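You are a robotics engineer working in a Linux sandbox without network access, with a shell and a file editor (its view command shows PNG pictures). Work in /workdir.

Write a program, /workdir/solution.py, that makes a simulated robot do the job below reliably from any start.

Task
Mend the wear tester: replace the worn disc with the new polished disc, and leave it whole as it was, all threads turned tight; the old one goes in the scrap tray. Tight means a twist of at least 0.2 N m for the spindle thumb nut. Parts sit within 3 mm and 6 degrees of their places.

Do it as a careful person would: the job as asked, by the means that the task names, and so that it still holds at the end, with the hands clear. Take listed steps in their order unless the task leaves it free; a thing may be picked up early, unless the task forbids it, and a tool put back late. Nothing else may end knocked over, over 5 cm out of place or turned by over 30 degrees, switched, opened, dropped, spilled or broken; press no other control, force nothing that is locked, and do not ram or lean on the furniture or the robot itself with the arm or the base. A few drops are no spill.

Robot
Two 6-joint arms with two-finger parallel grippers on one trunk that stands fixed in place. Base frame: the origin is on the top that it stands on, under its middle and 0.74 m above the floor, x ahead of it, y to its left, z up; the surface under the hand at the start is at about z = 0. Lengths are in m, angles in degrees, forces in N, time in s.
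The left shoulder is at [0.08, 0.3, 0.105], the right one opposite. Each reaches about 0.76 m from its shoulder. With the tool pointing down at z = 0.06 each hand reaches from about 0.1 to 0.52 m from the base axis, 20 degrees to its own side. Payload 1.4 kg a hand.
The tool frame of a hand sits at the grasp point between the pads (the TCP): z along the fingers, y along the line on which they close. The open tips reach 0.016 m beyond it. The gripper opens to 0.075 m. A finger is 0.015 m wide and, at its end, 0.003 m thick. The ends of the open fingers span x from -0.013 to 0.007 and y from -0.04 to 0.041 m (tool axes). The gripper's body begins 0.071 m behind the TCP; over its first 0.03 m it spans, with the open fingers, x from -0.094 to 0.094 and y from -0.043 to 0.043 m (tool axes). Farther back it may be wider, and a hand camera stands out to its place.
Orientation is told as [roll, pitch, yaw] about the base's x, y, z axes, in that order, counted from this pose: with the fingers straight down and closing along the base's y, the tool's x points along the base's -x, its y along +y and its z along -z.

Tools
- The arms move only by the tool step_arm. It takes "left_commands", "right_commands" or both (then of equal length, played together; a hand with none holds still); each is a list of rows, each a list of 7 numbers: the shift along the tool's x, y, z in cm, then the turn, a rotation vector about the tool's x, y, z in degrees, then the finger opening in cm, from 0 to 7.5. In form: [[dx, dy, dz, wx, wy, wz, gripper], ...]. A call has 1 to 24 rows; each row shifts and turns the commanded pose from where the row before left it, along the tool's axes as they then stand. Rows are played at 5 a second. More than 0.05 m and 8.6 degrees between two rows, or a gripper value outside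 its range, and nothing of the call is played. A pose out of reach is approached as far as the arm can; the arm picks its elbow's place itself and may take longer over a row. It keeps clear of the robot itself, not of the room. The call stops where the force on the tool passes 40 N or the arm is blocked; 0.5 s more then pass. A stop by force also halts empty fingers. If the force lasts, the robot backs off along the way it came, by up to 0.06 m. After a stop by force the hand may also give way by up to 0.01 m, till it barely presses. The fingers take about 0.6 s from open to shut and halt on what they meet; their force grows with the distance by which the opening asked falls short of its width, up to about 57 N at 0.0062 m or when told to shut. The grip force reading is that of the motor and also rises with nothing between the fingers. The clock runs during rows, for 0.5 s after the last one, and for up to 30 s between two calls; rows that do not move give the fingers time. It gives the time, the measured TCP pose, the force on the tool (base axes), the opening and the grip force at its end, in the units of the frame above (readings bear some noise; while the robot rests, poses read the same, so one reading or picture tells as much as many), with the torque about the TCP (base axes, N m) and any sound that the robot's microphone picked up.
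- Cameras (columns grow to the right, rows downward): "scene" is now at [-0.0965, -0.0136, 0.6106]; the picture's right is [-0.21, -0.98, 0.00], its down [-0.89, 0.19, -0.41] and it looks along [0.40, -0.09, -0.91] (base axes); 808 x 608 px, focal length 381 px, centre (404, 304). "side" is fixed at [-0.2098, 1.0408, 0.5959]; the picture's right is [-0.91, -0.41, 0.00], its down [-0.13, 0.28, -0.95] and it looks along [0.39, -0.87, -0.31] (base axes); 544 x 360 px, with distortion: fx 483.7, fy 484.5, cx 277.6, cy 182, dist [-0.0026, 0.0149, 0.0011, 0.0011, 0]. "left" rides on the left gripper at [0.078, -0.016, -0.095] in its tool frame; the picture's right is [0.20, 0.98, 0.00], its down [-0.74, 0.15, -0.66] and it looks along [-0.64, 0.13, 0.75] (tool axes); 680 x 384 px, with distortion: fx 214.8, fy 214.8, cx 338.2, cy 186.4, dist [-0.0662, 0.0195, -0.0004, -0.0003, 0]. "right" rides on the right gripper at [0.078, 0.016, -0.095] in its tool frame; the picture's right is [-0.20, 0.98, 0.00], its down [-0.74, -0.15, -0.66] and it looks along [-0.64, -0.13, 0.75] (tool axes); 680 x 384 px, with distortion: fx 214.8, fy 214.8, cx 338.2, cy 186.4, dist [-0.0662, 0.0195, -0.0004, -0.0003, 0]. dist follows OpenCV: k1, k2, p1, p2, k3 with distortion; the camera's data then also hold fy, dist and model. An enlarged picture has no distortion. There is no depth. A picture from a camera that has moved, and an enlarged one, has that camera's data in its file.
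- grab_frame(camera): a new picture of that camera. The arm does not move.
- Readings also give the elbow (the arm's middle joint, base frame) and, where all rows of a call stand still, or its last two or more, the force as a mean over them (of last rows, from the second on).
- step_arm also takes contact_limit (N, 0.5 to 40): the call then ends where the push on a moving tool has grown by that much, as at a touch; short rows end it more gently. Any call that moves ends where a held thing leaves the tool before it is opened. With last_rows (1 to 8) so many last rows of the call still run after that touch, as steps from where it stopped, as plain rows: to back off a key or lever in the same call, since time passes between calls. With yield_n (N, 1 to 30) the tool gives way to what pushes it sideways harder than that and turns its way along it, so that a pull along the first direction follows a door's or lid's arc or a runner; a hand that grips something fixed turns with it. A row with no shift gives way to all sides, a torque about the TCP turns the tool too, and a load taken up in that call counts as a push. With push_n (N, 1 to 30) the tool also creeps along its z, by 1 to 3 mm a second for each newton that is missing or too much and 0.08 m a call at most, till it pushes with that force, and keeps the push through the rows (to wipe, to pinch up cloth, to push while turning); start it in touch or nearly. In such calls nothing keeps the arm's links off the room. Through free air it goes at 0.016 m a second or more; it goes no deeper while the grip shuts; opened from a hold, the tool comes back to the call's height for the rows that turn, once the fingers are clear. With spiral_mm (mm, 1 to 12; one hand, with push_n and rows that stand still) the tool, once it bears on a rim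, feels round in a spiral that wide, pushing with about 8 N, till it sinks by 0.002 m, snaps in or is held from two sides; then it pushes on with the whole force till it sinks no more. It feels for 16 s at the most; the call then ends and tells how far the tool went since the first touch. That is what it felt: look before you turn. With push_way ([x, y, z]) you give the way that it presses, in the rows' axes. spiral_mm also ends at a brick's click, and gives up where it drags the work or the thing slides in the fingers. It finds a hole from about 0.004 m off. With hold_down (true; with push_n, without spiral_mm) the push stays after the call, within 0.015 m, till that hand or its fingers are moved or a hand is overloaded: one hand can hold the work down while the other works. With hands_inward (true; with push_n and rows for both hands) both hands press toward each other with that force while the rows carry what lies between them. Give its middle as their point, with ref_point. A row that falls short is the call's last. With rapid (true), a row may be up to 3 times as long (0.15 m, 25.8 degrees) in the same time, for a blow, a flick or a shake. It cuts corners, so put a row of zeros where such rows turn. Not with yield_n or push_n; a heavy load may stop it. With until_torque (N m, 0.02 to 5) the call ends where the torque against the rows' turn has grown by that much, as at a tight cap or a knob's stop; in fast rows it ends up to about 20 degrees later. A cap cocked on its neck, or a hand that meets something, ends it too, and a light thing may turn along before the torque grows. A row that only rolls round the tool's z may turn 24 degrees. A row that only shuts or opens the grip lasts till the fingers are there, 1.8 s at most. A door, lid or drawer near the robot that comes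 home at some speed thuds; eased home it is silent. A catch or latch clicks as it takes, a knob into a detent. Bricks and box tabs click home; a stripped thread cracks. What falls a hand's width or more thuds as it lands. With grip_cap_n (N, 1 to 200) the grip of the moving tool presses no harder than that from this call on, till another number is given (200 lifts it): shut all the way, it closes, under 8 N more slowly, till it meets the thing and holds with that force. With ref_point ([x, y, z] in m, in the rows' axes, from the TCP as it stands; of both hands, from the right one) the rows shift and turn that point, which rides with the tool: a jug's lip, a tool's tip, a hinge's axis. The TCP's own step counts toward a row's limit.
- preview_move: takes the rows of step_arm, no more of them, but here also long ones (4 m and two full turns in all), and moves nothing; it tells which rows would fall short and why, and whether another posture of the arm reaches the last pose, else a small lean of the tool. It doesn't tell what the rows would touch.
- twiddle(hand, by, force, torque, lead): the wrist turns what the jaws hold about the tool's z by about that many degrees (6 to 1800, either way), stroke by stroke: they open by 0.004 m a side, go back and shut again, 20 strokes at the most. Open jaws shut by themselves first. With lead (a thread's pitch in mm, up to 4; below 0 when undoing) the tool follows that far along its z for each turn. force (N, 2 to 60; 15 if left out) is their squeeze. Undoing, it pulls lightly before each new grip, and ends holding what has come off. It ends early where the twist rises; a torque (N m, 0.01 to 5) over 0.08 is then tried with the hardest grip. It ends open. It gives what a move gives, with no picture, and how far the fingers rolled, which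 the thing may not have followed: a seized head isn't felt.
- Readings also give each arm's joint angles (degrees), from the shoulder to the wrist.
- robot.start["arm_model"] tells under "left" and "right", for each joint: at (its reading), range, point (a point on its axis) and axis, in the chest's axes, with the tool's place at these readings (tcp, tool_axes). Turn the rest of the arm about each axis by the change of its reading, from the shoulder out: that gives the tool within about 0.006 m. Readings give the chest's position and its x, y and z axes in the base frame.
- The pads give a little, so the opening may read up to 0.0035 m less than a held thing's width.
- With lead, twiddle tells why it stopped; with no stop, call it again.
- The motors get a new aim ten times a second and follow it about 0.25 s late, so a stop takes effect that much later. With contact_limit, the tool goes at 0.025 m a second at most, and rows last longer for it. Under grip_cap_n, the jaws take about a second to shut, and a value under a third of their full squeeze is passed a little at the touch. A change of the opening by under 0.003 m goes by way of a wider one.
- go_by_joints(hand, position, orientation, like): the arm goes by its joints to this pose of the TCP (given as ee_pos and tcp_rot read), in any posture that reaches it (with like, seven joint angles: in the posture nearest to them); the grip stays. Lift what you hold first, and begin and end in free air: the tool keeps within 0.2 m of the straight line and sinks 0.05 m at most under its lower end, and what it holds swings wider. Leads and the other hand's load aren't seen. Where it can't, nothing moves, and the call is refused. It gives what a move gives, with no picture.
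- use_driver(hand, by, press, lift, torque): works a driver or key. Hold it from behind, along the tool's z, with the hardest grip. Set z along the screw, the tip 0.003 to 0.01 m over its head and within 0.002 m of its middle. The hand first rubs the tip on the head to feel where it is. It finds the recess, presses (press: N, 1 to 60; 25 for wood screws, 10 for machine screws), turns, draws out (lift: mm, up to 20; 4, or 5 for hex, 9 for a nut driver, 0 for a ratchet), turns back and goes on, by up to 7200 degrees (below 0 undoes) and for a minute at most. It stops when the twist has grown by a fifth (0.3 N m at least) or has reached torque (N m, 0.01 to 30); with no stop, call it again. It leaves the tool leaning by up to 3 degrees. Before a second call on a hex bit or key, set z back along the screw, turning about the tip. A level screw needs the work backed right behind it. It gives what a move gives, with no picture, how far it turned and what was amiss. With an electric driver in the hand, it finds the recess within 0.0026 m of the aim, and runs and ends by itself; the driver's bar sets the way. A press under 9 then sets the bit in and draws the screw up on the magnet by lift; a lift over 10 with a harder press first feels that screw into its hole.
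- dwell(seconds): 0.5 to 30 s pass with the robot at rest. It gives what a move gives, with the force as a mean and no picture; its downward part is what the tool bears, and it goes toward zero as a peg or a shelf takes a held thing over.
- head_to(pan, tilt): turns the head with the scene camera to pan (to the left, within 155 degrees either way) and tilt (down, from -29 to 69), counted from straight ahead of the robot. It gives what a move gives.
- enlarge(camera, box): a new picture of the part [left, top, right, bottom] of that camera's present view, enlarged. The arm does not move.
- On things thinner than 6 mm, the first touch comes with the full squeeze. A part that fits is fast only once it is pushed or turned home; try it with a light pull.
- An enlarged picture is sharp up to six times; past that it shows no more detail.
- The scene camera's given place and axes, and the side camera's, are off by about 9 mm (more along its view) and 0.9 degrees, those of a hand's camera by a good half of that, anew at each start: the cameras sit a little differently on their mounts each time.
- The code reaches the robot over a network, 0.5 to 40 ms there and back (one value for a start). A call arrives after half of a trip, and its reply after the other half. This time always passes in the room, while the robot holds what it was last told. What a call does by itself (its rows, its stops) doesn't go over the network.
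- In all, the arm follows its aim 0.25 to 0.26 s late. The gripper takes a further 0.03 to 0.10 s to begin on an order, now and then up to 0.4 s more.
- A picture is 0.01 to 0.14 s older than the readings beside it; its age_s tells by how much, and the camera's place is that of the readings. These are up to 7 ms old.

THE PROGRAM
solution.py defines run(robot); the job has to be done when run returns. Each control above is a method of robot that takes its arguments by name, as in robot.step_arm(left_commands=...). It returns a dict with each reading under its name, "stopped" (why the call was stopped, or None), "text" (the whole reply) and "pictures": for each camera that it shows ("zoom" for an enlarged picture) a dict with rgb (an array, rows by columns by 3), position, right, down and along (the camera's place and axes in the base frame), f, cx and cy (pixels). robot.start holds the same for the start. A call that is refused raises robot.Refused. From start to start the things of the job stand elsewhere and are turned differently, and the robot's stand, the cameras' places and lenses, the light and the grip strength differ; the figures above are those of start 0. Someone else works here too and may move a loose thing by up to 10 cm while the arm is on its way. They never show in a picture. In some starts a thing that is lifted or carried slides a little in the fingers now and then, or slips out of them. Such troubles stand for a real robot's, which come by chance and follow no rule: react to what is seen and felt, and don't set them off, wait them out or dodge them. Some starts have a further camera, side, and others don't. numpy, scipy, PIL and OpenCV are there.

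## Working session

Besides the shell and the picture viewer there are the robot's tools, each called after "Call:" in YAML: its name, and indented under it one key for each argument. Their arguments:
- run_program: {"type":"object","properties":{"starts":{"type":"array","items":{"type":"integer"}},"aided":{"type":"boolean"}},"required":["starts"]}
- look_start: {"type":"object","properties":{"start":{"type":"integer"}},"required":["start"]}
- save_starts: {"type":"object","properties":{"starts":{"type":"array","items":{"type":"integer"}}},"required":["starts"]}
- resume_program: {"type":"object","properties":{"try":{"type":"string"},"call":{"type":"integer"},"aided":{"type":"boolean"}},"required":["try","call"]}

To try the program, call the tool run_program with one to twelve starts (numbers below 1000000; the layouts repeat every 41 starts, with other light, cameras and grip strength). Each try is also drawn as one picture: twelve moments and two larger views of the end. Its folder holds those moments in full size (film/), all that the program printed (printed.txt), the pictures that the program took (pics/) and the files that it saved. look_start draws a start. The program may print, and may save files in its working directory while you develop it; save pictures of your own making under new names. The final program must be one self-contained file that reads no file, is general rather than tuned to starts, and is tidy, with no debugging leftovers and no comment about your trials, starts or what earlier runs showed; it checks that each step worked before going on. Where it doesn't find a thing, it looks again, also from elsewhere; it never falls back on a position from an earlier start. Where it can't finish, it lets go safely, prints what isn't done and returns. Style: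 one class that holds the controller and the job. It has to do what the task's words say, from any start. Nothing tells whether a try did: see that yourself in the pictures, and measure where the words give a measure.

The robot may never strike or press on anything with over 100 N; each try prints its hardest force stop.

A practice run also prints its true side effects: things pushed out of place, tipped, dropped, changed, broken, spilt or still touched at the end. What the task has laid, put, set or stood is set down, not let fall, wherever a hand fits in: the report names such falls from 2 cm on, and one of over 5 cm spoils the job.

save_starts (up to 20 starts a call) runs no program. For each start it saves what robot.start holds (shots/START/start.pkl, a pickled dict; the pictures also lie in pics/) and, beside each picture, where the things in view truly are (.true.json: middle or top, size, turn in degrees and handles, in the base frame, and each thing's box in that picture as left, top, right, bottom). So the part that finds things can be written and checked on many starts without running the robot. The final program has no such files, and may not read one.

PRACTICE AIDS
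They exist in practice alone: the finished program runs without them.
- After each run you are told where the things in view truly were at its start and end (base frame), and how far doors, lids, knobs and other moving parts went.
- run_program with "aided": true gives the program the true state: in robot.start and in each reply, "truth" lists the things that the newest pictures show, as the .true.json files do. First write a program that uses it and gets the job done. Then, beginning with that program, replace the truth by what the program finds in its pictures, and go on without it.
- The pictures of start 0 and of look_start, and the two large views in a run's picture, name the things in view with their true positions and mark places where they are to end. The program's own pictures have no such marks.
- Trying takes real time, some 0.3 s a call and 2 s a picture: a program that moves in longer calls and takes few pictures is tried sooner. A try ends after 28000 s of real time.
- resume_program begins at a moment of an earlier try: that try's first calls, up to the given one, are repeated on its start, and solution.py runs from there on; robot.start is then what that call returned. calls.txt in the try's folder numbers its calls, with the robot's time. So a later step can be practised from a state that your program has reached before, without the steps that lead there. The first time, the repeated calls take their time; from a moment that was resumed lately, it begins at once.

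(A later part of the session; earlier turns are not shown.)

```bash
cd /workdir/dev; cat p5_arms.py p6_table.py
```

```text
# ---------------------------------------------------------------- the arms

def arm_geometry(model, chest):
    """Link lengths and joint limits from the robot's own description of an arm."""
    points, angles = np.array(model['point']) + chest, model['at']
    tool_z = np.array(model['tool_axes'][2])
    tcp = np.array(model['tcp']) + chest
    upper, fore = points[3] - points[1], points[4] - points[3]
    drop = (points[5] - points[4]) @ tool_z
    base = points[0] * (1, 1, 0)
    return NS(base=base, foot=(base + (0, -0.085, 0.01), base + (0, 0.085, 0.01), 0.07),
              shoulder=(np.hypot(*(points[1] - points[0])[:2]), points[1][2]),
              upper=np.linalg.norm(upper), fore=np.linalg.norm(fore), drop=drop,
              wrist=np.array(model['tool_axes']) @ (points[4] + drop * tool_z - tcp) * (1, 0, 1),
              crook=angles[1] + angles[3] - np.arctan2(np.hypot(*fore[:2]), fore[2]) / DEG,
              limits=np.array(model['range'])[[1, 3, 4]], roll=model['range'][6][1])


def posture(arm, T):
    """For a tool pose: the least room to a joint's end (degrees), the wrist's roll and the joints' places."""
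    wrist = carry(T, arm.wrist)
    bearing = np.arctan2(*(wrist - arm.base)[1::-1])
    plane = turn(z=bearing / DEG)
    pitch, lean, roll = Rotation.from_matrix((inv(plane) @ T @ FINGERS_DOWN)[:3, :3]).as_euler('YXZ')
    outward = plane[:3, 0]
    shoulder = arm.base + arm.shoulder[0] * outward + arm.shoulder[1] * UP
    knuckle = wrist + arm.drop * (np.sin(pitch) * outward + np.cos(pitch) * UP)
    reach = np.linalg.norm(knuckle - shoulder)
    if not abs(arm.upper - arm.fore) + 0.02 < reach < arm.upper + arm.fore - 0.004:
        return NS(room=-90.0, roll=roll / DEG, joints=np.array([shoulder, shoulder, knuckle, wrist]))
    slope = np.arctan2((knuckle - shoulder) @ outward, (knuckle - shoulder) @ UP)
    upper = slope - np.arccos((arm.upper ** 2 + reach ** 2 - arm.fore ** 2) / (2 * arm.upper * reach))
    fore = slope + np.arccos((arm.fore ** 2 + reach ** 2 - arm.upper ** 2) / (2 * arm.fore * reach))
    angles = np.array([upper / DEG, (fore - upper) / DEG + arm.crook, 180 + (pitch - fore) / DEG - arm.crook])
    room = min(*(angles - arm.limits[:, 0]), *(arm.limits[:, 1] - angles),
               80 - abs(lean) / DEG, arm.roll - abs(roll) / DEG)
    elbow = shoulder + arm.upper * (np.sin(upper) * outward + np.cos(upper) * UP)
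    return NS(room=room, roll=roll / DEG, joints=np.array([shoulder, elbow, knuckle, wrist]))


def nominal_mount(hand):
    """The hand camera's pose in the tool frame, as built."""
    s = 1 if hand == 'right' else -1
    T = shift(0.078, 0.016 * s, -0.095)
    axes = [[-0.2048 * s, 0.9788, 0], [-0.7394, -0.1543 * s, -0.6554], [-0.6414, -0.1346 * s, 0.7553]]
    T[:3, :3] = Rotation.from_matrix(np.transpose(axes)).as_matrix()
    return T


def polar(arm, T):
    """A tool pose as bearing, radius and height about the arm's base, then pitch, side lean and roll."""
    x, y, z = T[:3, 3] - arm.base
    bearing = np.arctan2(y, x) / DEG
    angles = Rotation.from_matrix((turn(z=-bearing) @ T @ FINGERS_DOWN)[:3, :3]).as_euler('YXZ', degrees=True)
    return np.r_[bearing, np.hypot(x, y), z, angles]


def from_polar(arm, q):
    return (shift(*arm.base) @ turn(z=q[0]) @ shift(q[1], 0, q[2]) @ turn(y=q[3]) @ turn(x=q[4]) @ turn(z=q[5])
            @ FINGERS_DOWN)


# ---------------------------------------------------------------- the table seen from above

CELL = 4 * MM
GRID = np.stack(np.meshgrid(np.arange(-0.2, 0.8, CELL), np.arange(-0.9, 0.8, CELL), [0.0], indexing='ij'), -1)[:, :, 0]


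def cell_values(field, points):
    index = np.clip(((points[..., :2] - GRID[0, 0, :2]) / CELL).round().astype(int), 0, np.array(field.shape) - 1)
    return field[index[..., 0], index[..., 1]]


def likeness(colours, colour):
    """1 for this colour in brighter or dimmer light, toward 0 for others."""
    ratio = np.log((colours + 20.0) / (np.array(colour) + 20.0))
    light = ratio.mean(-1)
    tolerance = 0.085 if colour is GREEN else 0.13 + 0.15 * np.ptp(np.log(colour))
    return np.exp(-np.sum((ratio - light[..., None]) ** 2, -1) / tolerance ** 2 - (light / 0.7) ** 2)


def colour_match(view, body, others):
    """How well the picture shows the body's colours, from 0 to 1: the least of its coloured solids in sight."""
    (solids, T), eye, matches = body, view.pose[:3, 3], [1.0]
    for solid in (solid for solid in solids if not np.isnan(solid.colour[0])):
        points = surface_points([solid], 4 * MM)
        points = carry(T, points + 0.3 * (points.mean(0) - points))
        pixels = project(view, points)
        seen = in_picture(view, pixels) & (cast([([solid], T)], eye, points)[0] <= cast([body] + others, eye, points)[0])
        matches.append((likeness(sample(view.rgb, pixels)[seen], solid.colour).sum() + 0.02 * len(seen))
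                       / (seen.sum() + 0.08 * len(seen)))
    return min(matches)


def outline_mask(view, clouds):
    """The pixels covered by the convex hulls of these point clouds."""
    mask = np.zeros(view.size[::-1], np.uint8)
    for cloud in clouds:
        cloud = cloud[(cloud - view.pose[:3, 3]) @ view.pose[:3, 2] > 0.01]
        if len(cloud):
            pixels = np.clip(project(view, cloud), -3000, 3000).round().astype(np.int32)
            cv2.fillConvexPoly(mask, cv2.convexHull(pixels), 1)
    return mask


def in_sight(view, hidden, height):
    """For each cell of a level plane, its pixel and whether the view shows it."""
    pixels = project(view, GRID + height * UP)
    ahead = (GRID - view.pose[:3, 3]) @ view.pose[:3, 2] > 0.05
    return pixels, ahead & in_picture(view, pixels) & (sample(hidden, pixels) == 0)


def white_balance(view, hidden):
    """The gains that give the table its own green."""
    pixels, seen = in_sight(view, hidden, 0.0)
    near = seen & (np.abs(GRID[..., 0] - 0.2) < 0.2) & (np.abs(GRID[..., 1] + 0.1) < 0.4)
    return GREEN / np.median(sample(view.rgb, pixels)[near], axis=0) if near.any() else np.ones(3)


def top_view(view, hidden, height):
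    """The colours on a level plane, cell by cell, and which cells are in sight."""
    pixels, seen = in_sight(view, hidden, height)
    return sample(view.rgb, pixels) * white_balance(view, hidden), seen


def likely_places(view, hidden, thing, count):
    """Poses on the table where something of this thing's colour and outline stands free."""
    colours, seen = top_view(view, hidden, thing.height / 2)
    bare = likeness(colours, GREEN)
    inside = np.where(seen, (likeness(colours, thing.colour) + 1 - bare) / 2, 0.35).astype(np.float32)
    around = np.where(seen, bare, 0.5).astype(np.float32)
    centre, half = thing.outline.reshape(2, 2).mean(1), np.ptp(thing.outline.reshape(2, 2), axis=1) / 2
    rim = 4 * MM + min(thing.height, 0.05) / 3
    n = int((np.linalg.norm(half) + 2 * rim + 0.02) / CELL)
    offsets = np.stack(np.meshgrid(*[np.arange(-n, n + 1) * CELL] * 2, indexing='ij'), -1)
    yaws, scores = np.arange(0, min(thing.symmetry, 180) or 1, 7.5), []
    for yaw in yaws:
        local = offsets @ turn(z=yaw)[:2, :2]
        out = (np.abs(local) - half).max(-1) if thing.symmetry else np.linalg.norm(local, axis=-1) - half[0]
        core, ring = (out < 0).astype(np.float32), ((out > rim) & (out < rim + 14 * MM)).astype(np.float32)
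        freedom = np.maximum(cv2.filter2D(around, -1, ring / ring.sum()), 0)
        scores.append(cv2.filter2D(inside, -1, core / core.sum()) * freedom ** 0.7)
    score = np.max(scores, 0)
    peaks = np.argwhere((score == maximum_filter(score, 11)) & (score > max(0.3, 0.7 * score.max())))
    places = []
    for i, j in sorted(peaks, key=lambda peak: -score[tuple(peak)])[:count]:
        yaw = yaws[np.argmax([s[i, j] for s in scores])]
        places += [shift(*GRID[i, j]) @ turn(z=yaw + flip) @ shift(*-centre)
                   for flip in ((0, 180) if thing.symmetry == 360 else (0,))]
    return places


def zoom_box(view, points, most=5.0):
    """A box of the picture's own shape around these points."""
    pixels = np.clip(project(view, points), 0, view.size)
    scale = np.clip((np.ptp(pixels, axis=0) / view.size).max(), 1 / most, 1.0)
    corner = np.clip((pixels.min(0) + pixels.max(0) - scale * view.size) / 2, 0, (1 - scale) * view.size)
    return [int(round(v)) for v in (*corner, *(corner + scale * view.size))]


def padded(points, margin):
    return np.vstack([points + sign * margin * axis for axis in np.eye(3) for sign in (-1, 1)])


def sightings(view, earlier, hidden, part, near):
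    """Pixels where something of this part's size and colour shows, the likeliest first. It has to be absent
    from the earlier pictures or, with none, to differ from the table."""
    def soft(rgb):
        return np.log(cv2.GaussianBlur(rgb, (0, 0), 1.0) + 20)

    colours = view.rgb * white_balance(view, hidden)
    novelty = 1 - likeness(colours, GREEN)
    if earlier:
        changes = [soft(view.rgb) - soft(rgb) for rgb in earlier]
        novelty = np.min([np.linalg.norm(d - 0.7 * d.mean(-1, keepdims=True), axis=-1) for d in changes], 0) / 0.2
    shiny = np.isnan(part.solids[0].colour[0])
    score = np.minimum(novelty, 1) * (hidden == 0) * (0.1 + shiny + likeness(colours, part.colour))
    length, width = magnification(view, near) * 2 * part.outline[[1, 3]]
    score = cv2.GaussianBlur(score.astype(np.float32), (0, 0), 0.3 * width)
    peaks = np.argwhere((score == maximum_filter(score, int(length))) & (score > 0.2 * score.max()))
    far = np.linalg.norm((back_project(view, peaks[:, ::-1], 0.02) - near)[:, :2], axis=1)
    return peaks[np.argsort(-score[tuple(peaks.T)] / (1 + (far / 0.25) ** 2)), ::-1].astype(float)


def round_poses(view, pixel, part, ground):
    """The poses in which a round part that shows at this pixel is borne by one of the ground bodies."""
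    for way in lies(part):
        for level in LEVELS:
            centre = back_project(view, pixel, level - lowest(part.solids, way))[0]
            if bears(ground, centre, level):
                yield shift(*centre) @ way


def bridge_poses(view, pixel, hidden, ground):
    """The poses, level or sloping, in which the bridge touches the ground bodies and fills the red patch at this pixel."""
    red = (likeness(view.rgb * white_balance(view, hidden), RED) > 0.3) & (hidden == 0)
    size = int(0.03 * magnification(view, back_project(view, pixel, 0.05))) | 1
    patches = cv2.connectedComponents(cv2.dilate(red.astype(np.uint8), np.ones((size, size))))[1]
    patch = np.argwhere(red & (patches == patches[int(pixel[1]), int(pixel[0])]))[:, ::-1]
    if len(patch) < 30:
        return
    points = back_project(view, patch, 0.05)
    along = points @ np.linalg.eigh(np.cov(points.T))[1][:, -1]
    ends = [patch[side > np.percentile(side, 99.5) - 8 * MM].mean(0) for side in (along, -along)]
    for a, b in product(*[[back_project(view, end, height)[0] for height in (0.01, 0.05, 0.1)] for end in ends]):
        (x, y, z), length = b - a, np.linalg.norm(b - a)
        frame = shift(*(a + b) / 2) @ turn(z=np.arctan2(y, x) / DEG) @ turn(y=-np.arcsin(z / length) / DEG)
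        gap = distance_to_bodies(np.linspace(a, b, 20), ground).min()
        if abs(length - 2 * BRIDGE.outline[1] + 0.01) < 0.02 and -0.015 < gap < 0.025:
            yield from (frame @ way for way in lies(BRIDGE))
```

```bash
cd /workdir/dev; sed -n 1,480p p7_job.py
```

```text
# ---------------------------------------------------------------- the job

class WearTesterRepair:
    """Strips the tester, swaps its disc and builds it up again.

    Poses are kept in the base frame as the scene camera sees it. Each hand's readings are corrected
    by what its own camera shows. A step that goes wrong raises RuntimeError and is tried again.
    """

    def __init__(self, robot):
        self.robot = robot
        self.right, self.left = self.hands = [self.make_hand(name) for name in ('right', 'left')]
        self.active = self.right
        self.pin_known, self.tight = False, True
        self.nut_rise, self.misses = 0.0, 0
        self.first_pictures = []
        self.scene_error = np.eye(4)
        self.places = {name: ('lost', np.eye(4)) for name in THINGS}
        self.places.update({name: (support, seat(name, support)) for name, support in AS_FOUND.items()})
        self.table = np.zeros(GRID.shape[:2])
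        self.stray = np.ones(GRID.shape[:2])
        self.note(robot.start)
        for hand in self.hands:
            hand.aim = hand.read
            hand.home = hand.read

    def make_hand(self, name):
        start = self.robot.start
        return NS(name=name, arm=arm_geometry(start['arm_model'][name], np.array(start['chest position'])),
                  lens=start['pictures'][name], mount=nominal_mount(name), offset=np.zeros(3), skew=np.eye(4),
                  errors={}, trim=np.zeros(6), opening=WIDE_OPEN, holds=None, width=0.0)

    # ------------------------------------------------------------ readings and moves

    def note(self, reply):
        for hand in self.hands:
            if hand.name + '_ee_pos' in reply:
                hand.read = shift(*reply[hand.name + '_ee_pos'])
                hand.read[:3, :3] = Rotation.from_euler('xyz', reply[hand.name + '_tcp_rot'], degrees=True).as_matrix()
                hand.read = hand.read @ FINGERS_DOWN
                hand.gap = reply[hand.name + '_finger_gap']
                hand.twist = reply[hand.name + '_ft_torque'][2]
        return reply

    def skew_at(self, hand, T):
        plane = turn(z=polar(hand.arm, T)[0])
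        return plane @ hand.skew @ inv(plane)

    def pose(self, hand):
        """Where the tool truly is."""
        return at(self.skew_at(hand, hand.read) @ hand.read, hand.read[:3, 3] + hand.offset)

    def as_read(self, hand, T):
        """What the readings say when the tool truly is at T."""
        T = at(T, T[:3, 3] - hand.offset)
        return at(inv(self.skew_at(hand, T)) @ T, T[:3, 3])

    def learn_pose(self, hand, T):
        """Notes that the tool truly is at T, and remembers the readings' error hereabouts."""
        plane = turn(z=polar(hand.arm, hand.read)[0])
        hand.offset = T[:3, 3] - hand.read[:3, 3]
        hand.skew = at(inv(plane) @ T @ inv(hand.read) @ plane, 0)
        hand.errors = {xy: error for xy, error in hand.errors.items() if np.linalg.norm(T[:2, 3] - xy) > 0.08}
        hand.errors[tuple(T[:2, 3])] = hand.offset, hand.skew

    def expect_error(self, hand, T):
        """Takes on the readings' error that was seen nearest to T."""
        if hand.errors:
            hand.offset, hand.skew = hand.errors[min(hand.errors, key=lambda xy: np.linalg.norm(T[:2, 3] - xy))]

    def play(self, hand, rows, **options):
        """Plays rows; after a stop the robot's aim is where the tool stands."""
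        self.active = hand
        for first in range(0, len(rows), 24):
            reply = self.note(self.robot.step_arm(**{hand.name + '_commands': rows[first:first + 24]}, **options))
            if reply['stopped'] or any('out of reach' in key for key in reply):
                hand.aim, hand.trim = hand.read, np.zeros(6)
                return False
        return True

    def follow(self, hand, aims, pace=8 * MM, rest=1, **options):
        """Takes the robot's aim through these poses by at most pace a row; tells whether it got to the end."""
        rows, swing = [], min(pace * 6, (20 if options.get('rapid') else 8) * DEG)
        opening = 0.0 if hand.holds else hand.opening * 100
        for aim in aims:
            d = difference(aim, hand.aim)
            count = int(max(np.linalg.norm(d[:3]) / pace, np.linalg.norm(d[3:]) / swing)) + 1
            poses = [blend(hand.aim, aim, k / count) for k in range(count + 1)]
            for A, B in zip(poses, poses[1:]):
                step = inv(A) @ B
                rows.append([*step[:3, 3] * 100, *rotvec(step) / DEG, opening])
            hand.aim = aim
        rows += [[0] * 6 + [opening]] * rest
        ended = self.play(hand, [[float(v) for v in row] for row in rows], **options)
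        self.check_hold(hand)
        return ended

    def drive(self, hand, goals, pace=8 * MM, rest=1, **options):
        """Like follow, but for true poses of the tool."""
        return self.follow(hand, [nudged(self.as_read(hand, goal), hand.trim) for goal in goals], pace, rest, **options)

    def move(self, hand, goals, pace=8 * MM, **options):
        if not self.drive(hand, goals, pace, **options):
            raise RuntimeError(f'the {hand.name} arm was stopped on its way')

    def descend(self, hand, goal, tolerance=1 * MM, tries=3, height_counts=True):
        """Comes down on the goal and takes up the joints' lag, at the last with a hop."""
        lags = []
        for attempt in range(tries):
            lags.append(np.clip(difference(hand.aim, hand.read), -MOST_LAG, MOST_LAG))
            hand.trim = lags[-1] if attempt < 2 else np.r_[(lags[1] + lags[-1])[:2] / 2, lags[1][2:]]
            self.move(hand, [raised(goal, 10 * MM)] * (attempt > 1) + [goal], 6 * MM)
            miss = difference(goal, self.pose(hand))
            if np.linalg.norm(miss * (1, 1, 0.7 if height_counts else 0.2, 0.05, 0.05, 0.05)) < tolerance:
                break
            if np.linalg.norm(miss[3:]) < 0.6 * DEG:
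                goal = at(self.pose(hand), goal[:3, 3])
        return miss

    def set_fingers(self, hand, opening):
        hand.opening = min(opening, WIDE_OPEN)
        self.follow(hand, [], rest=3)

    def grip(self, hand, name, width):
        self.set_fingers(hand, 0.0)
        hand.width = width
        if abs(hand.gap - width + 0.5 * MM) > 4 * MM:
            self.lose(name)

    def check_hold(self, hand):
        if hand.holds and hand.gap < hand.width / 2:
            name, hand.holds = hand.holds, None
            self.lose(name, 'slipped out of the fingers')

    # ------------------------------------------------------------ what is where

    def root(self, name):
        """The thing that stands on the table and bears this one (or a hand, or 'lost')."""
        support = self.places[name][0]
        return name if support == 'table' else self.root(support) if support in THINGS else support

    def where(self, name):
        support, local = self.places[name]
        if support in THINGS:
            return self.where(support) @ local
        holder = [hand for hand in self.hands if hand.name == support]
        return self.pose(holder[0]) @ local if holder else local

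    def lose(self, name, how='is not where it was'):
        self.places[name] = ('lost', self.where(name))
        raise RuntimeError(f'the {name} {how}')

    def astray(self, name):
        """Whether a thing lies about otherwise than upright on the table."""
        support, T = self.places[name]
        return support == 'table' and (tilt_of(T) > 1 or T[2, 3] > 10 * MM)

    def bodies(self, root):
        return [(THINGS[name].solids, self.where(name)) for name in self.places if self.root(name) == root]

    def standing(self, but=None):
        """All bodies on the table, but those of one root."""
        return [body for name, (support, _) in self.places.items() if support == 'table' and name != but
                for body in self.bodies(name)]

    def ground(self, name):
        """All that a loose thing can lie on."""
        return self.standing(name) + [TABLE]

    def assign(self, name, support, local):
        self.places[name] = (support, local)
        if name == 'bridge' and self.places['pin'][0] == 'bridge':
            drop = PIN_DROP.get(support, PIN_DROP['hand'])
            self.places['pin'] = ('bridge', shift(BUSH, 0, -drop) @ turn(z=yaw_of(self.places['pin'][1])))

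    def extent(self, name):
        """How far a part, with what it bears and what goes through it, reaches below and above its foot."""
        bodies = [(THINGS[name].solids, np.eye(4))]
        bodies += [(THINGS[other].solids, local) for other, (support, local) in self.places.items() if support == name]
        heights = corners_of(bodies)[:, 2]
        return max(-heights.min(), 0.0), max(heights.max(), engagement(name, self.places[name][0]))

    def gripper(self, hand):
        return finger_solids(hand.gap) + GRIPPER_BODY, self.pose(hand)

    def links(self, hand, read):
        """The arm as segments with their radii."""
        joints = [hand.arm.base, *posture(hand.arm, read).joints]
        return list(zip(joints, joints[1:], (0.05, 0.055, 0.05, 0.045)))

    # ------------------------------------------------------------ looking

    def picture(self, camera, box=None):
        if box is None:
            return self.robot.grab_frame(camera=camera)['pictures'][camera]
        return self.robot.enlarge(camera=camera, box=box)['pictures']['zoom']

    def scene_view(self, box=None):
        view = make_view(self.picture('scene', box))
        view.pose = self.scene_error @ view.pose
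        return view

    def hand_view(self, hand, points=None):
        """A picture by the hand's camera, enlarged on these points."""
        lens = make_view(hand.lens, self.pose(hand) @ hand.mount)
        return make_view(self.picture(hand.name, None if points is None else zoom_box(lens, points)), lens.pose)

    def fit(self, view, bodies, others, pivot, sigma, search, spacing):
        return fit_shapes(view, bodies, others, pivot, np.array(sigma), search, spacing)

    def calibrate(self, hand):
        """Finds how the camera sits on the hand from the outline of the open fingers."""
        fingers = self.gripper(hand)
        outline = np.vstack([line for solid in fingers[0] for line in solid.lines])
        view = self.hand_view(hand, padded(carry(fingers[1], outline), 8 * MM))
        found = self.fit(view, [(fingers[0] + BACKDROP, fingers[1])], [], fingers[1], [0.004] * 3 + [0.006] * 3,
                         0.012, 1.5 * MM)
        if found.share > 0.6:
            hand.mount = inv(fingers[1]) @ inv(found.motion) @ fingers[1] @ hand.mount

    def introduce(self, hand):
        """Before a hand's first work: ties its readings to the scene by a look at the tester from afar."""
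        if not hand.errors:
            self.set_fingers(hand, WIDE_OPEN)
            self.calibrate(hand)
            self.look_out(hand, polar(hand.arm, self.where('tester'))[0])
            if not any(self.look_at(hand, 'tester', search) for search in (0.03, 0.06, 0.1)):
                self.lose('tester')

    def hidden(self, view, bodies, margin=12 * MM):
        """Pixels of a view that the robot or these bodies cover."""
        clouds = [padded(carry(T, solid.corners), margin) for solids, T in bodies for solid in solids]
        clouds += [padded(np.array([POLE[0], 0.3 * UP]), 1.2 * POLE[2])]
        for hand in self.hands:
            solids, T = self.gripper(hand)
            clouds += [padded(carry(T, solid.corners), 5 * MM) for solid in solids]
            if np.linalg.norm(view.pose[:3, 3] - T[:3, 3]) > 0.15:
                clouds += [padded(np.array([a, b]), 1.2 * radius) for a, b, radius in self.links(hand, hand.read)]
                clouds += [corners_of([(CAMERA_BODY, T)] + self.bodies(hand.name))]
        return outline_mask(view, clouds)

    def survey(self):
        """Notes where the table is bare and where things other than the job's stand; gives the picture."""
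        view = self.scene_view()
        colours, seen = top_view(view, self.hidden(view, self.standing()), 0.0)
        bare = cv2.medianBlur(likeness(colours, GREEN).astype(np.float32), 3) > 0.3
        self.table[seen] = np.where(bare, 1, -1)[seen]
        self.map_strays()
        self.overview = NS(**{**vars(view), 'rgb': None})
        return view.rgb

    def map_strays(self):
        stray = cv2.morphologyEx((self.table < 0).astype(np.uint8), cv2.MORPH_OPEN, np.ones((5, 5))) > 0
        self.stray = (distance_transform_edt(~stray) - distance_transform_edt(stray)) * CELL

    def enter(self, name, T):
        """Notes a thing that was found; the table that it hides no longer counts as taken by a stray."""
        self.assign(name, 'table', T)
        covered = outline_mask(self.overview, [padded(corners_of(self.bodies(name)), 12 * MM)])
        self.table[(sample(covered, project(self.overview, GRID)) > 0) & (self.table < 0)] = 0
        self.map_strays()

    def view_by(self, hand, points=None):
        """A picture by a hand's camera, or the scene's if there is no hand, enlarged on these points."""
        if hand:
            return self.hand_view(hand, points)
        return self.scene_view(None if points is None else zoom_box(self.overview, points))

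    def spot(self, name, hand=None):
        """Looks for a thing that stands upright anywhere on the table."""
        wide, last = self.view_by(hand), self.places[name]
        others = self.standing() + [self.gripper(each) for each in self.hands]
        hidden = self.hidden(wide, self.standing())
        self.assign(name, 'table', np.eye(4))
        shape = self.bodies(name)
        self.places[name] = last

        def fit_at(view, T, sigma, search):
            bodies = [(solids, T @ local) for solids, local in shape]
            found = self.fit(view, bodies + [TABLE], others, T, sigma, search, 2.5 * MM)
            return found, found.motion @ T

        guesses = [fit_at(wide, T, [0.02, 0.02, 0.008, 0.01, 0.01, 0.12], 0.02)
                   for T in likely_places(wide, hidden, THINGS[name], 4)]
        guesses = [(found.merit, T) for found, T in guesses if abs(found.d[2]) < 0.035]
        if not guesses:
            return False
        T = max(guesses, key=lambda guess: guess[0])[1]
        view = self.view_by(hand, padded(carry(T, corners_of(shape)), 0.025))
        found, T = fit_at(view, T, [0.01] * 3 + [0.02, 0.02, 0.05], 0.01)
        if found.share < 0.55 or found.count < 25:
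            return False
        if name == 'tester' and not hand and not self.right.errors:
            self.scene_error = upright(T, 0) @ inv(T) @ self.scene_error
        else:
            T = at(T, back_project(view, project(view, T[:3, 3]), 0.0)[0])
        self.enter(name, upright(T, 0))
        return True

    def identify(self, name, view, guesses, sigma, search, pivot=None):
        """A part's pose by the best fit from these guesses, or None. A part is rather taken to rest on a face."""
        part, best = THINGS[name], (0.0, None)
        others = [body for body in self.standing() if body[0] is not part.solids]
        others += [self.gripper(hand) for hand in self.hands] + [TABLE]
        for T in guesses:
            slack = 3 if nearest_rest(part, T) is None and pivot is None else 1
            found = self.fit(view, [(part.solids, T)], others, shift(*middle(part, T)) if pivot is None else pivot,
                             np.multiply(sigma, (1, 1, 1, slack, slack, 1)), search, part.spacing)
            T = found.motion @ T
            score = found.evidence * (0.8 if nearest_rest(part, T) is None else 1.0)
            if found.share > 0.45 and found.count > 20 and score > best[0]:
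                best = score, T
        return best[1]

    def search(self, name, hand=None):
        """Looks for a part that may lie anyhow and anywhere, and makes sure of it from close by."""
        part, wide, last, ground = THINGS[name], self.view_by(hand), self.places[name], self.ground(name)
        alike = ['tray'] if part is BRIDGE else THINGS if hand and name.endswith('disc') else AS_FOUND
        hidden = self.hidden(wide, [(THINGS[other].solids, self.where(other)) for other in alike
                                    if self.root(other) in THINGS], 2 * MM)
        for pixel in sightings(wide, [] if hand else self.first_pictures, hidden, part, last[1][:3, 3])[:4]:
            guesses = list(bridge_poses(wide, pixel, hidden, ground) if part is BRIDGE
                           else round_poses(wide, pixel, part, ground))
            if not guesses or min(np.linalg.norm(guesses[0][:3, 3] - each.arm.base) for each in self.hands) > 0.6:
                continue
            view = self.view_by(hand, padded(corners_of([(part.solids, T) for T in guesses]), 0.025))
            T = self.identify(name, view, guesses, [0.008, 0.008, 0.015 if part is BRIDGE else 0.002, 0.05, 0.05, 0.25], 0.014)
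            if T is not None:
                self.enter(name, settled(part, T, ground))
                if self.examine(name):
                    return True
                self.places[name] = last
                if hand:
                    break
        return False

    def look_over(self, name):
        """Brings the camera of a hand close over a part; gives that hand."""
        centre = middle(THINGS[name], self.where(name))
        hand = self.right if np.linalg.norm(centre - self.right.arm.base) < 0.5 else self.left
        self.make_way(hand)
        bearing, radius, height = polar(hand.arm, shift(*centre))[:3]
        posts = [self.reachable(hand, from_polar(hand.arm, [bearing, max(radius, 0.17), height + rise, 0, 0, 0]))
                 for rise in np.arange(0.12 if name == 'bridge' else 0.07, 0.2, 0.02)]
        hand.opening, bodies = WIDE_OPEN, self.obstacles(hand)
        self.hover(hand, next((T for T in posts if self.clearance(hand, T, self.cloud(hand), bodies)[0] > 0.02), posts[-1]))
        return hand

    def examine(self, name):
        """Takes a close look at how a loose part lies; tells whether it is there."""
        part, hand = THINGS[name], self.look_over(name)
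        self.look_beside(hand, name, 0.028)
        T = self.where(name)
        frame = at(T if part is BRIDGE else np.eye(4), middle(part, T))
        guesses = [T] + [frame @ way for way in lies(part)]
        view = self.hand_view(hand, padded(corners_of([(part.solids, T) for T in guesses]), 0.02))
        T = self.identify(name, view, guesses, [0.01, 0.01, 0.015 if part is BRIDGE else 0.004, 0.05, 0.05, 0.25], 0.022)
        if T is not None:
            self.enter(name, settled(part, T, self.ground(name)))
            self.learn_pose(hand, raised(self.pose(hand), (middle(part, self.where(name)) - middle(part, T))[2]))
        return T is not None

    def spot_on_seat(self, name):
        """Looks by a hand's camera whether a lost part sits on one of its seats, or is perched above it."""
        last = self.places[name]
        for support in (support for part, support in SEATS if part == name and self.root(support) in THINGS):
            home, free = seat(name, support), engagement(name, support)
            self.assign(name, support, raised(home, free))
            try:
                hand = self.look_over(name)
            finally:
                self.assign(name, *last)
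            if not self.look_at(hand, support, 0.028):
                continue
            rises = np.arange(-8 * MM, free, 2 * MM) if name == 'pin' else [self.nut_rise * (name == 'nut'), free]
            if self.sits(hand, name, support, [raised(home, rise) for rise in rises]):
                return True
        return False

    def find(self, name):
        """Looks for a thing; where it doesn't show, with the arms elsewhere and by the right hand's camera."""
        if name in AS_FOUND and self.spot_on_seat(name):
            return
        look = self.search if name in AS_FOUND else self.spot
        if look(name):
            return
        if self.right.errors:
            self.make_way(self.right)
        for bearing in (-45, 45, 0, 80):
            self.look_out(self.right, bearing)
            if look(name) or look(name, self.right):
                return
        raise RuntimeError(f'the {name} is nowhere to be seen')

    def look_out(self, hand, bearing):
        self.hover(hand, from_polar(hand.arm, [bearing, 0.2, 0.21, -20, 0, 0]))

    def look_beside(self, hand, name, search):
        """For a part that lies loose on the tester: corrects the hand's pose by the tester."""
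        if self.places[name][0] == 'table' and middle(THINGS[name], self.where(name))[2] > 0.035:
            self.look_at(hand, 'tester', search)

    def look_at(self, hand, name, search=0.006):
        """Corrects the hand's pose, and the place of a thing on the table, by the hand's camera.
        The thing may be off by search."""
        self.look_beside(hand, name, search)
        root = self.root(name)
        bodies, T, thing = self.bodies(root), self.where(root), THINGS[root]
        view = self.hand_view(hand, padded(corners_of(bodies), search + 0.002))
        others = self.standing(root) + [self.gripper(hand)] + self.bodies(hand.name)
        if search < 0.01:
            sigma = [0.003, 0.003, 0.002, 0.012, 0.012, 0.02]
        else:
            sigma = [0.01, 0.01, 0.004, 0.02, 0.02, 0.06] if root in AS_FOUND else [search / 3] * 3 + [0.05] * 3
        if self.astray(root):
            sigma[3:] = 0.05, 0.05, 0.08
        pivot = at(turn(z=yaw_of(T)), middle(thing, T) + thing.height / 2 * UP)
        found = self.fit(view, bodies + [TABLE], others, pivot, sigma, search, thing.spacing)
        if found.share < 0.5 or found.count < 25:
            return False
        seen = found.motion @ T
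        if root != 'tester':
            T = settled(thing, seen, self.ground(root)) if self.astray(root) else upright(seen, T[2, 3])
            self.places[root] = ('table', T)
        self.learn_pose(hand, T @ inv(seen) @ self.pose(hand))
        return True

    def sits(self, hand, name, support, seats):
        """Whether the hand's camera sees a part at one of these places on a support; notes at which. Of the pin it
        also notes how it leans in its bush."""
        part, base, pivot = THINGS[name], self.where(support), None
        guesses = [base @ local for local in seats]
        sigma, search = [0.0007, 0.0007, 0.001, 0.01, 0.01, 0.005], 0.0
        if support == 'tray':
            sigma, search = [0.015, 0.015, 0.002, 0.02, 0.02, 0.01], 0.03
        if name == 'pin':
            sigma, search, pivot = [0.0002, 0.0002, 0.0002, 0.02, 0.02, 0.2], 0.005, base @ shift(BUSH, 0, 12 * MM)
        view = self.hand_view(hand, padded(corners_of([(part.solids, T) for T in guesses]), search + 0.006))
        seen = self.identify(name, view, guesses, sigma, search, pivot)
        if seen is None:
            return False
        seen = inv(base) @ seen
        local = min(seats, key=lambda local: abs(local[2, 3] - seen[2, 3]))
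        if search == 0 and (abs(local[2, 3] - seen[2, 3]) > 3 * MM or tilt_of(seen) > 5):
            return False
        self.assign(name, support, seen if name == 'pin' else local)
        self.pin_known = name == 'pin'
        return True

    def check_seat(self, hand, name):
        """Makes sure that a part sits where it was put."""
        support, local = self.places[name]
        if not self.sits(hand, name, support, [local]):
            self.lose(name)
        if name == 'bridge' and self.places['pin'][0] == 'bridge':
            self.check_seat(hand, 'pin')

    def look_at_load(self, hand):
        """Corrects how the held part sits in the fingers."""
        name = hand.holds
        T = self.where(name)
        bodies = [(THINGS[name].solids, T)]
        others = [body for body in self.bodies(hand.name) if body[0] is not THINGS[name].solids]
        view = self.hand_view(hand, padded(corners_of(bodies), 0.008))
        pivot = self.pose(hand)
        found = self.fit(view, bodies, others + self.standing() + [self.gripper(hand), TABLE], pivot,
                         [0.002, 0.0007, 0.002, 0.01, 0.04, 0.01], 0.005, 1.2 * MM)
        if found.share > 0.45 and found.count > 20:
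            self.places[name] = (hand.name, inv(pivot) @ found.motion @ T)

    # ------------------------------------------------------------ planning

    def room(self, hand, T):
        return posture(hand.arm, self.as_read(hand, T)).room

    def reachable(self, hand, T, room=3.5):
        """T, leaning outward and then less to the side, as far as it takes to be within reach."""
        q = polar(hand.arm, T)
```

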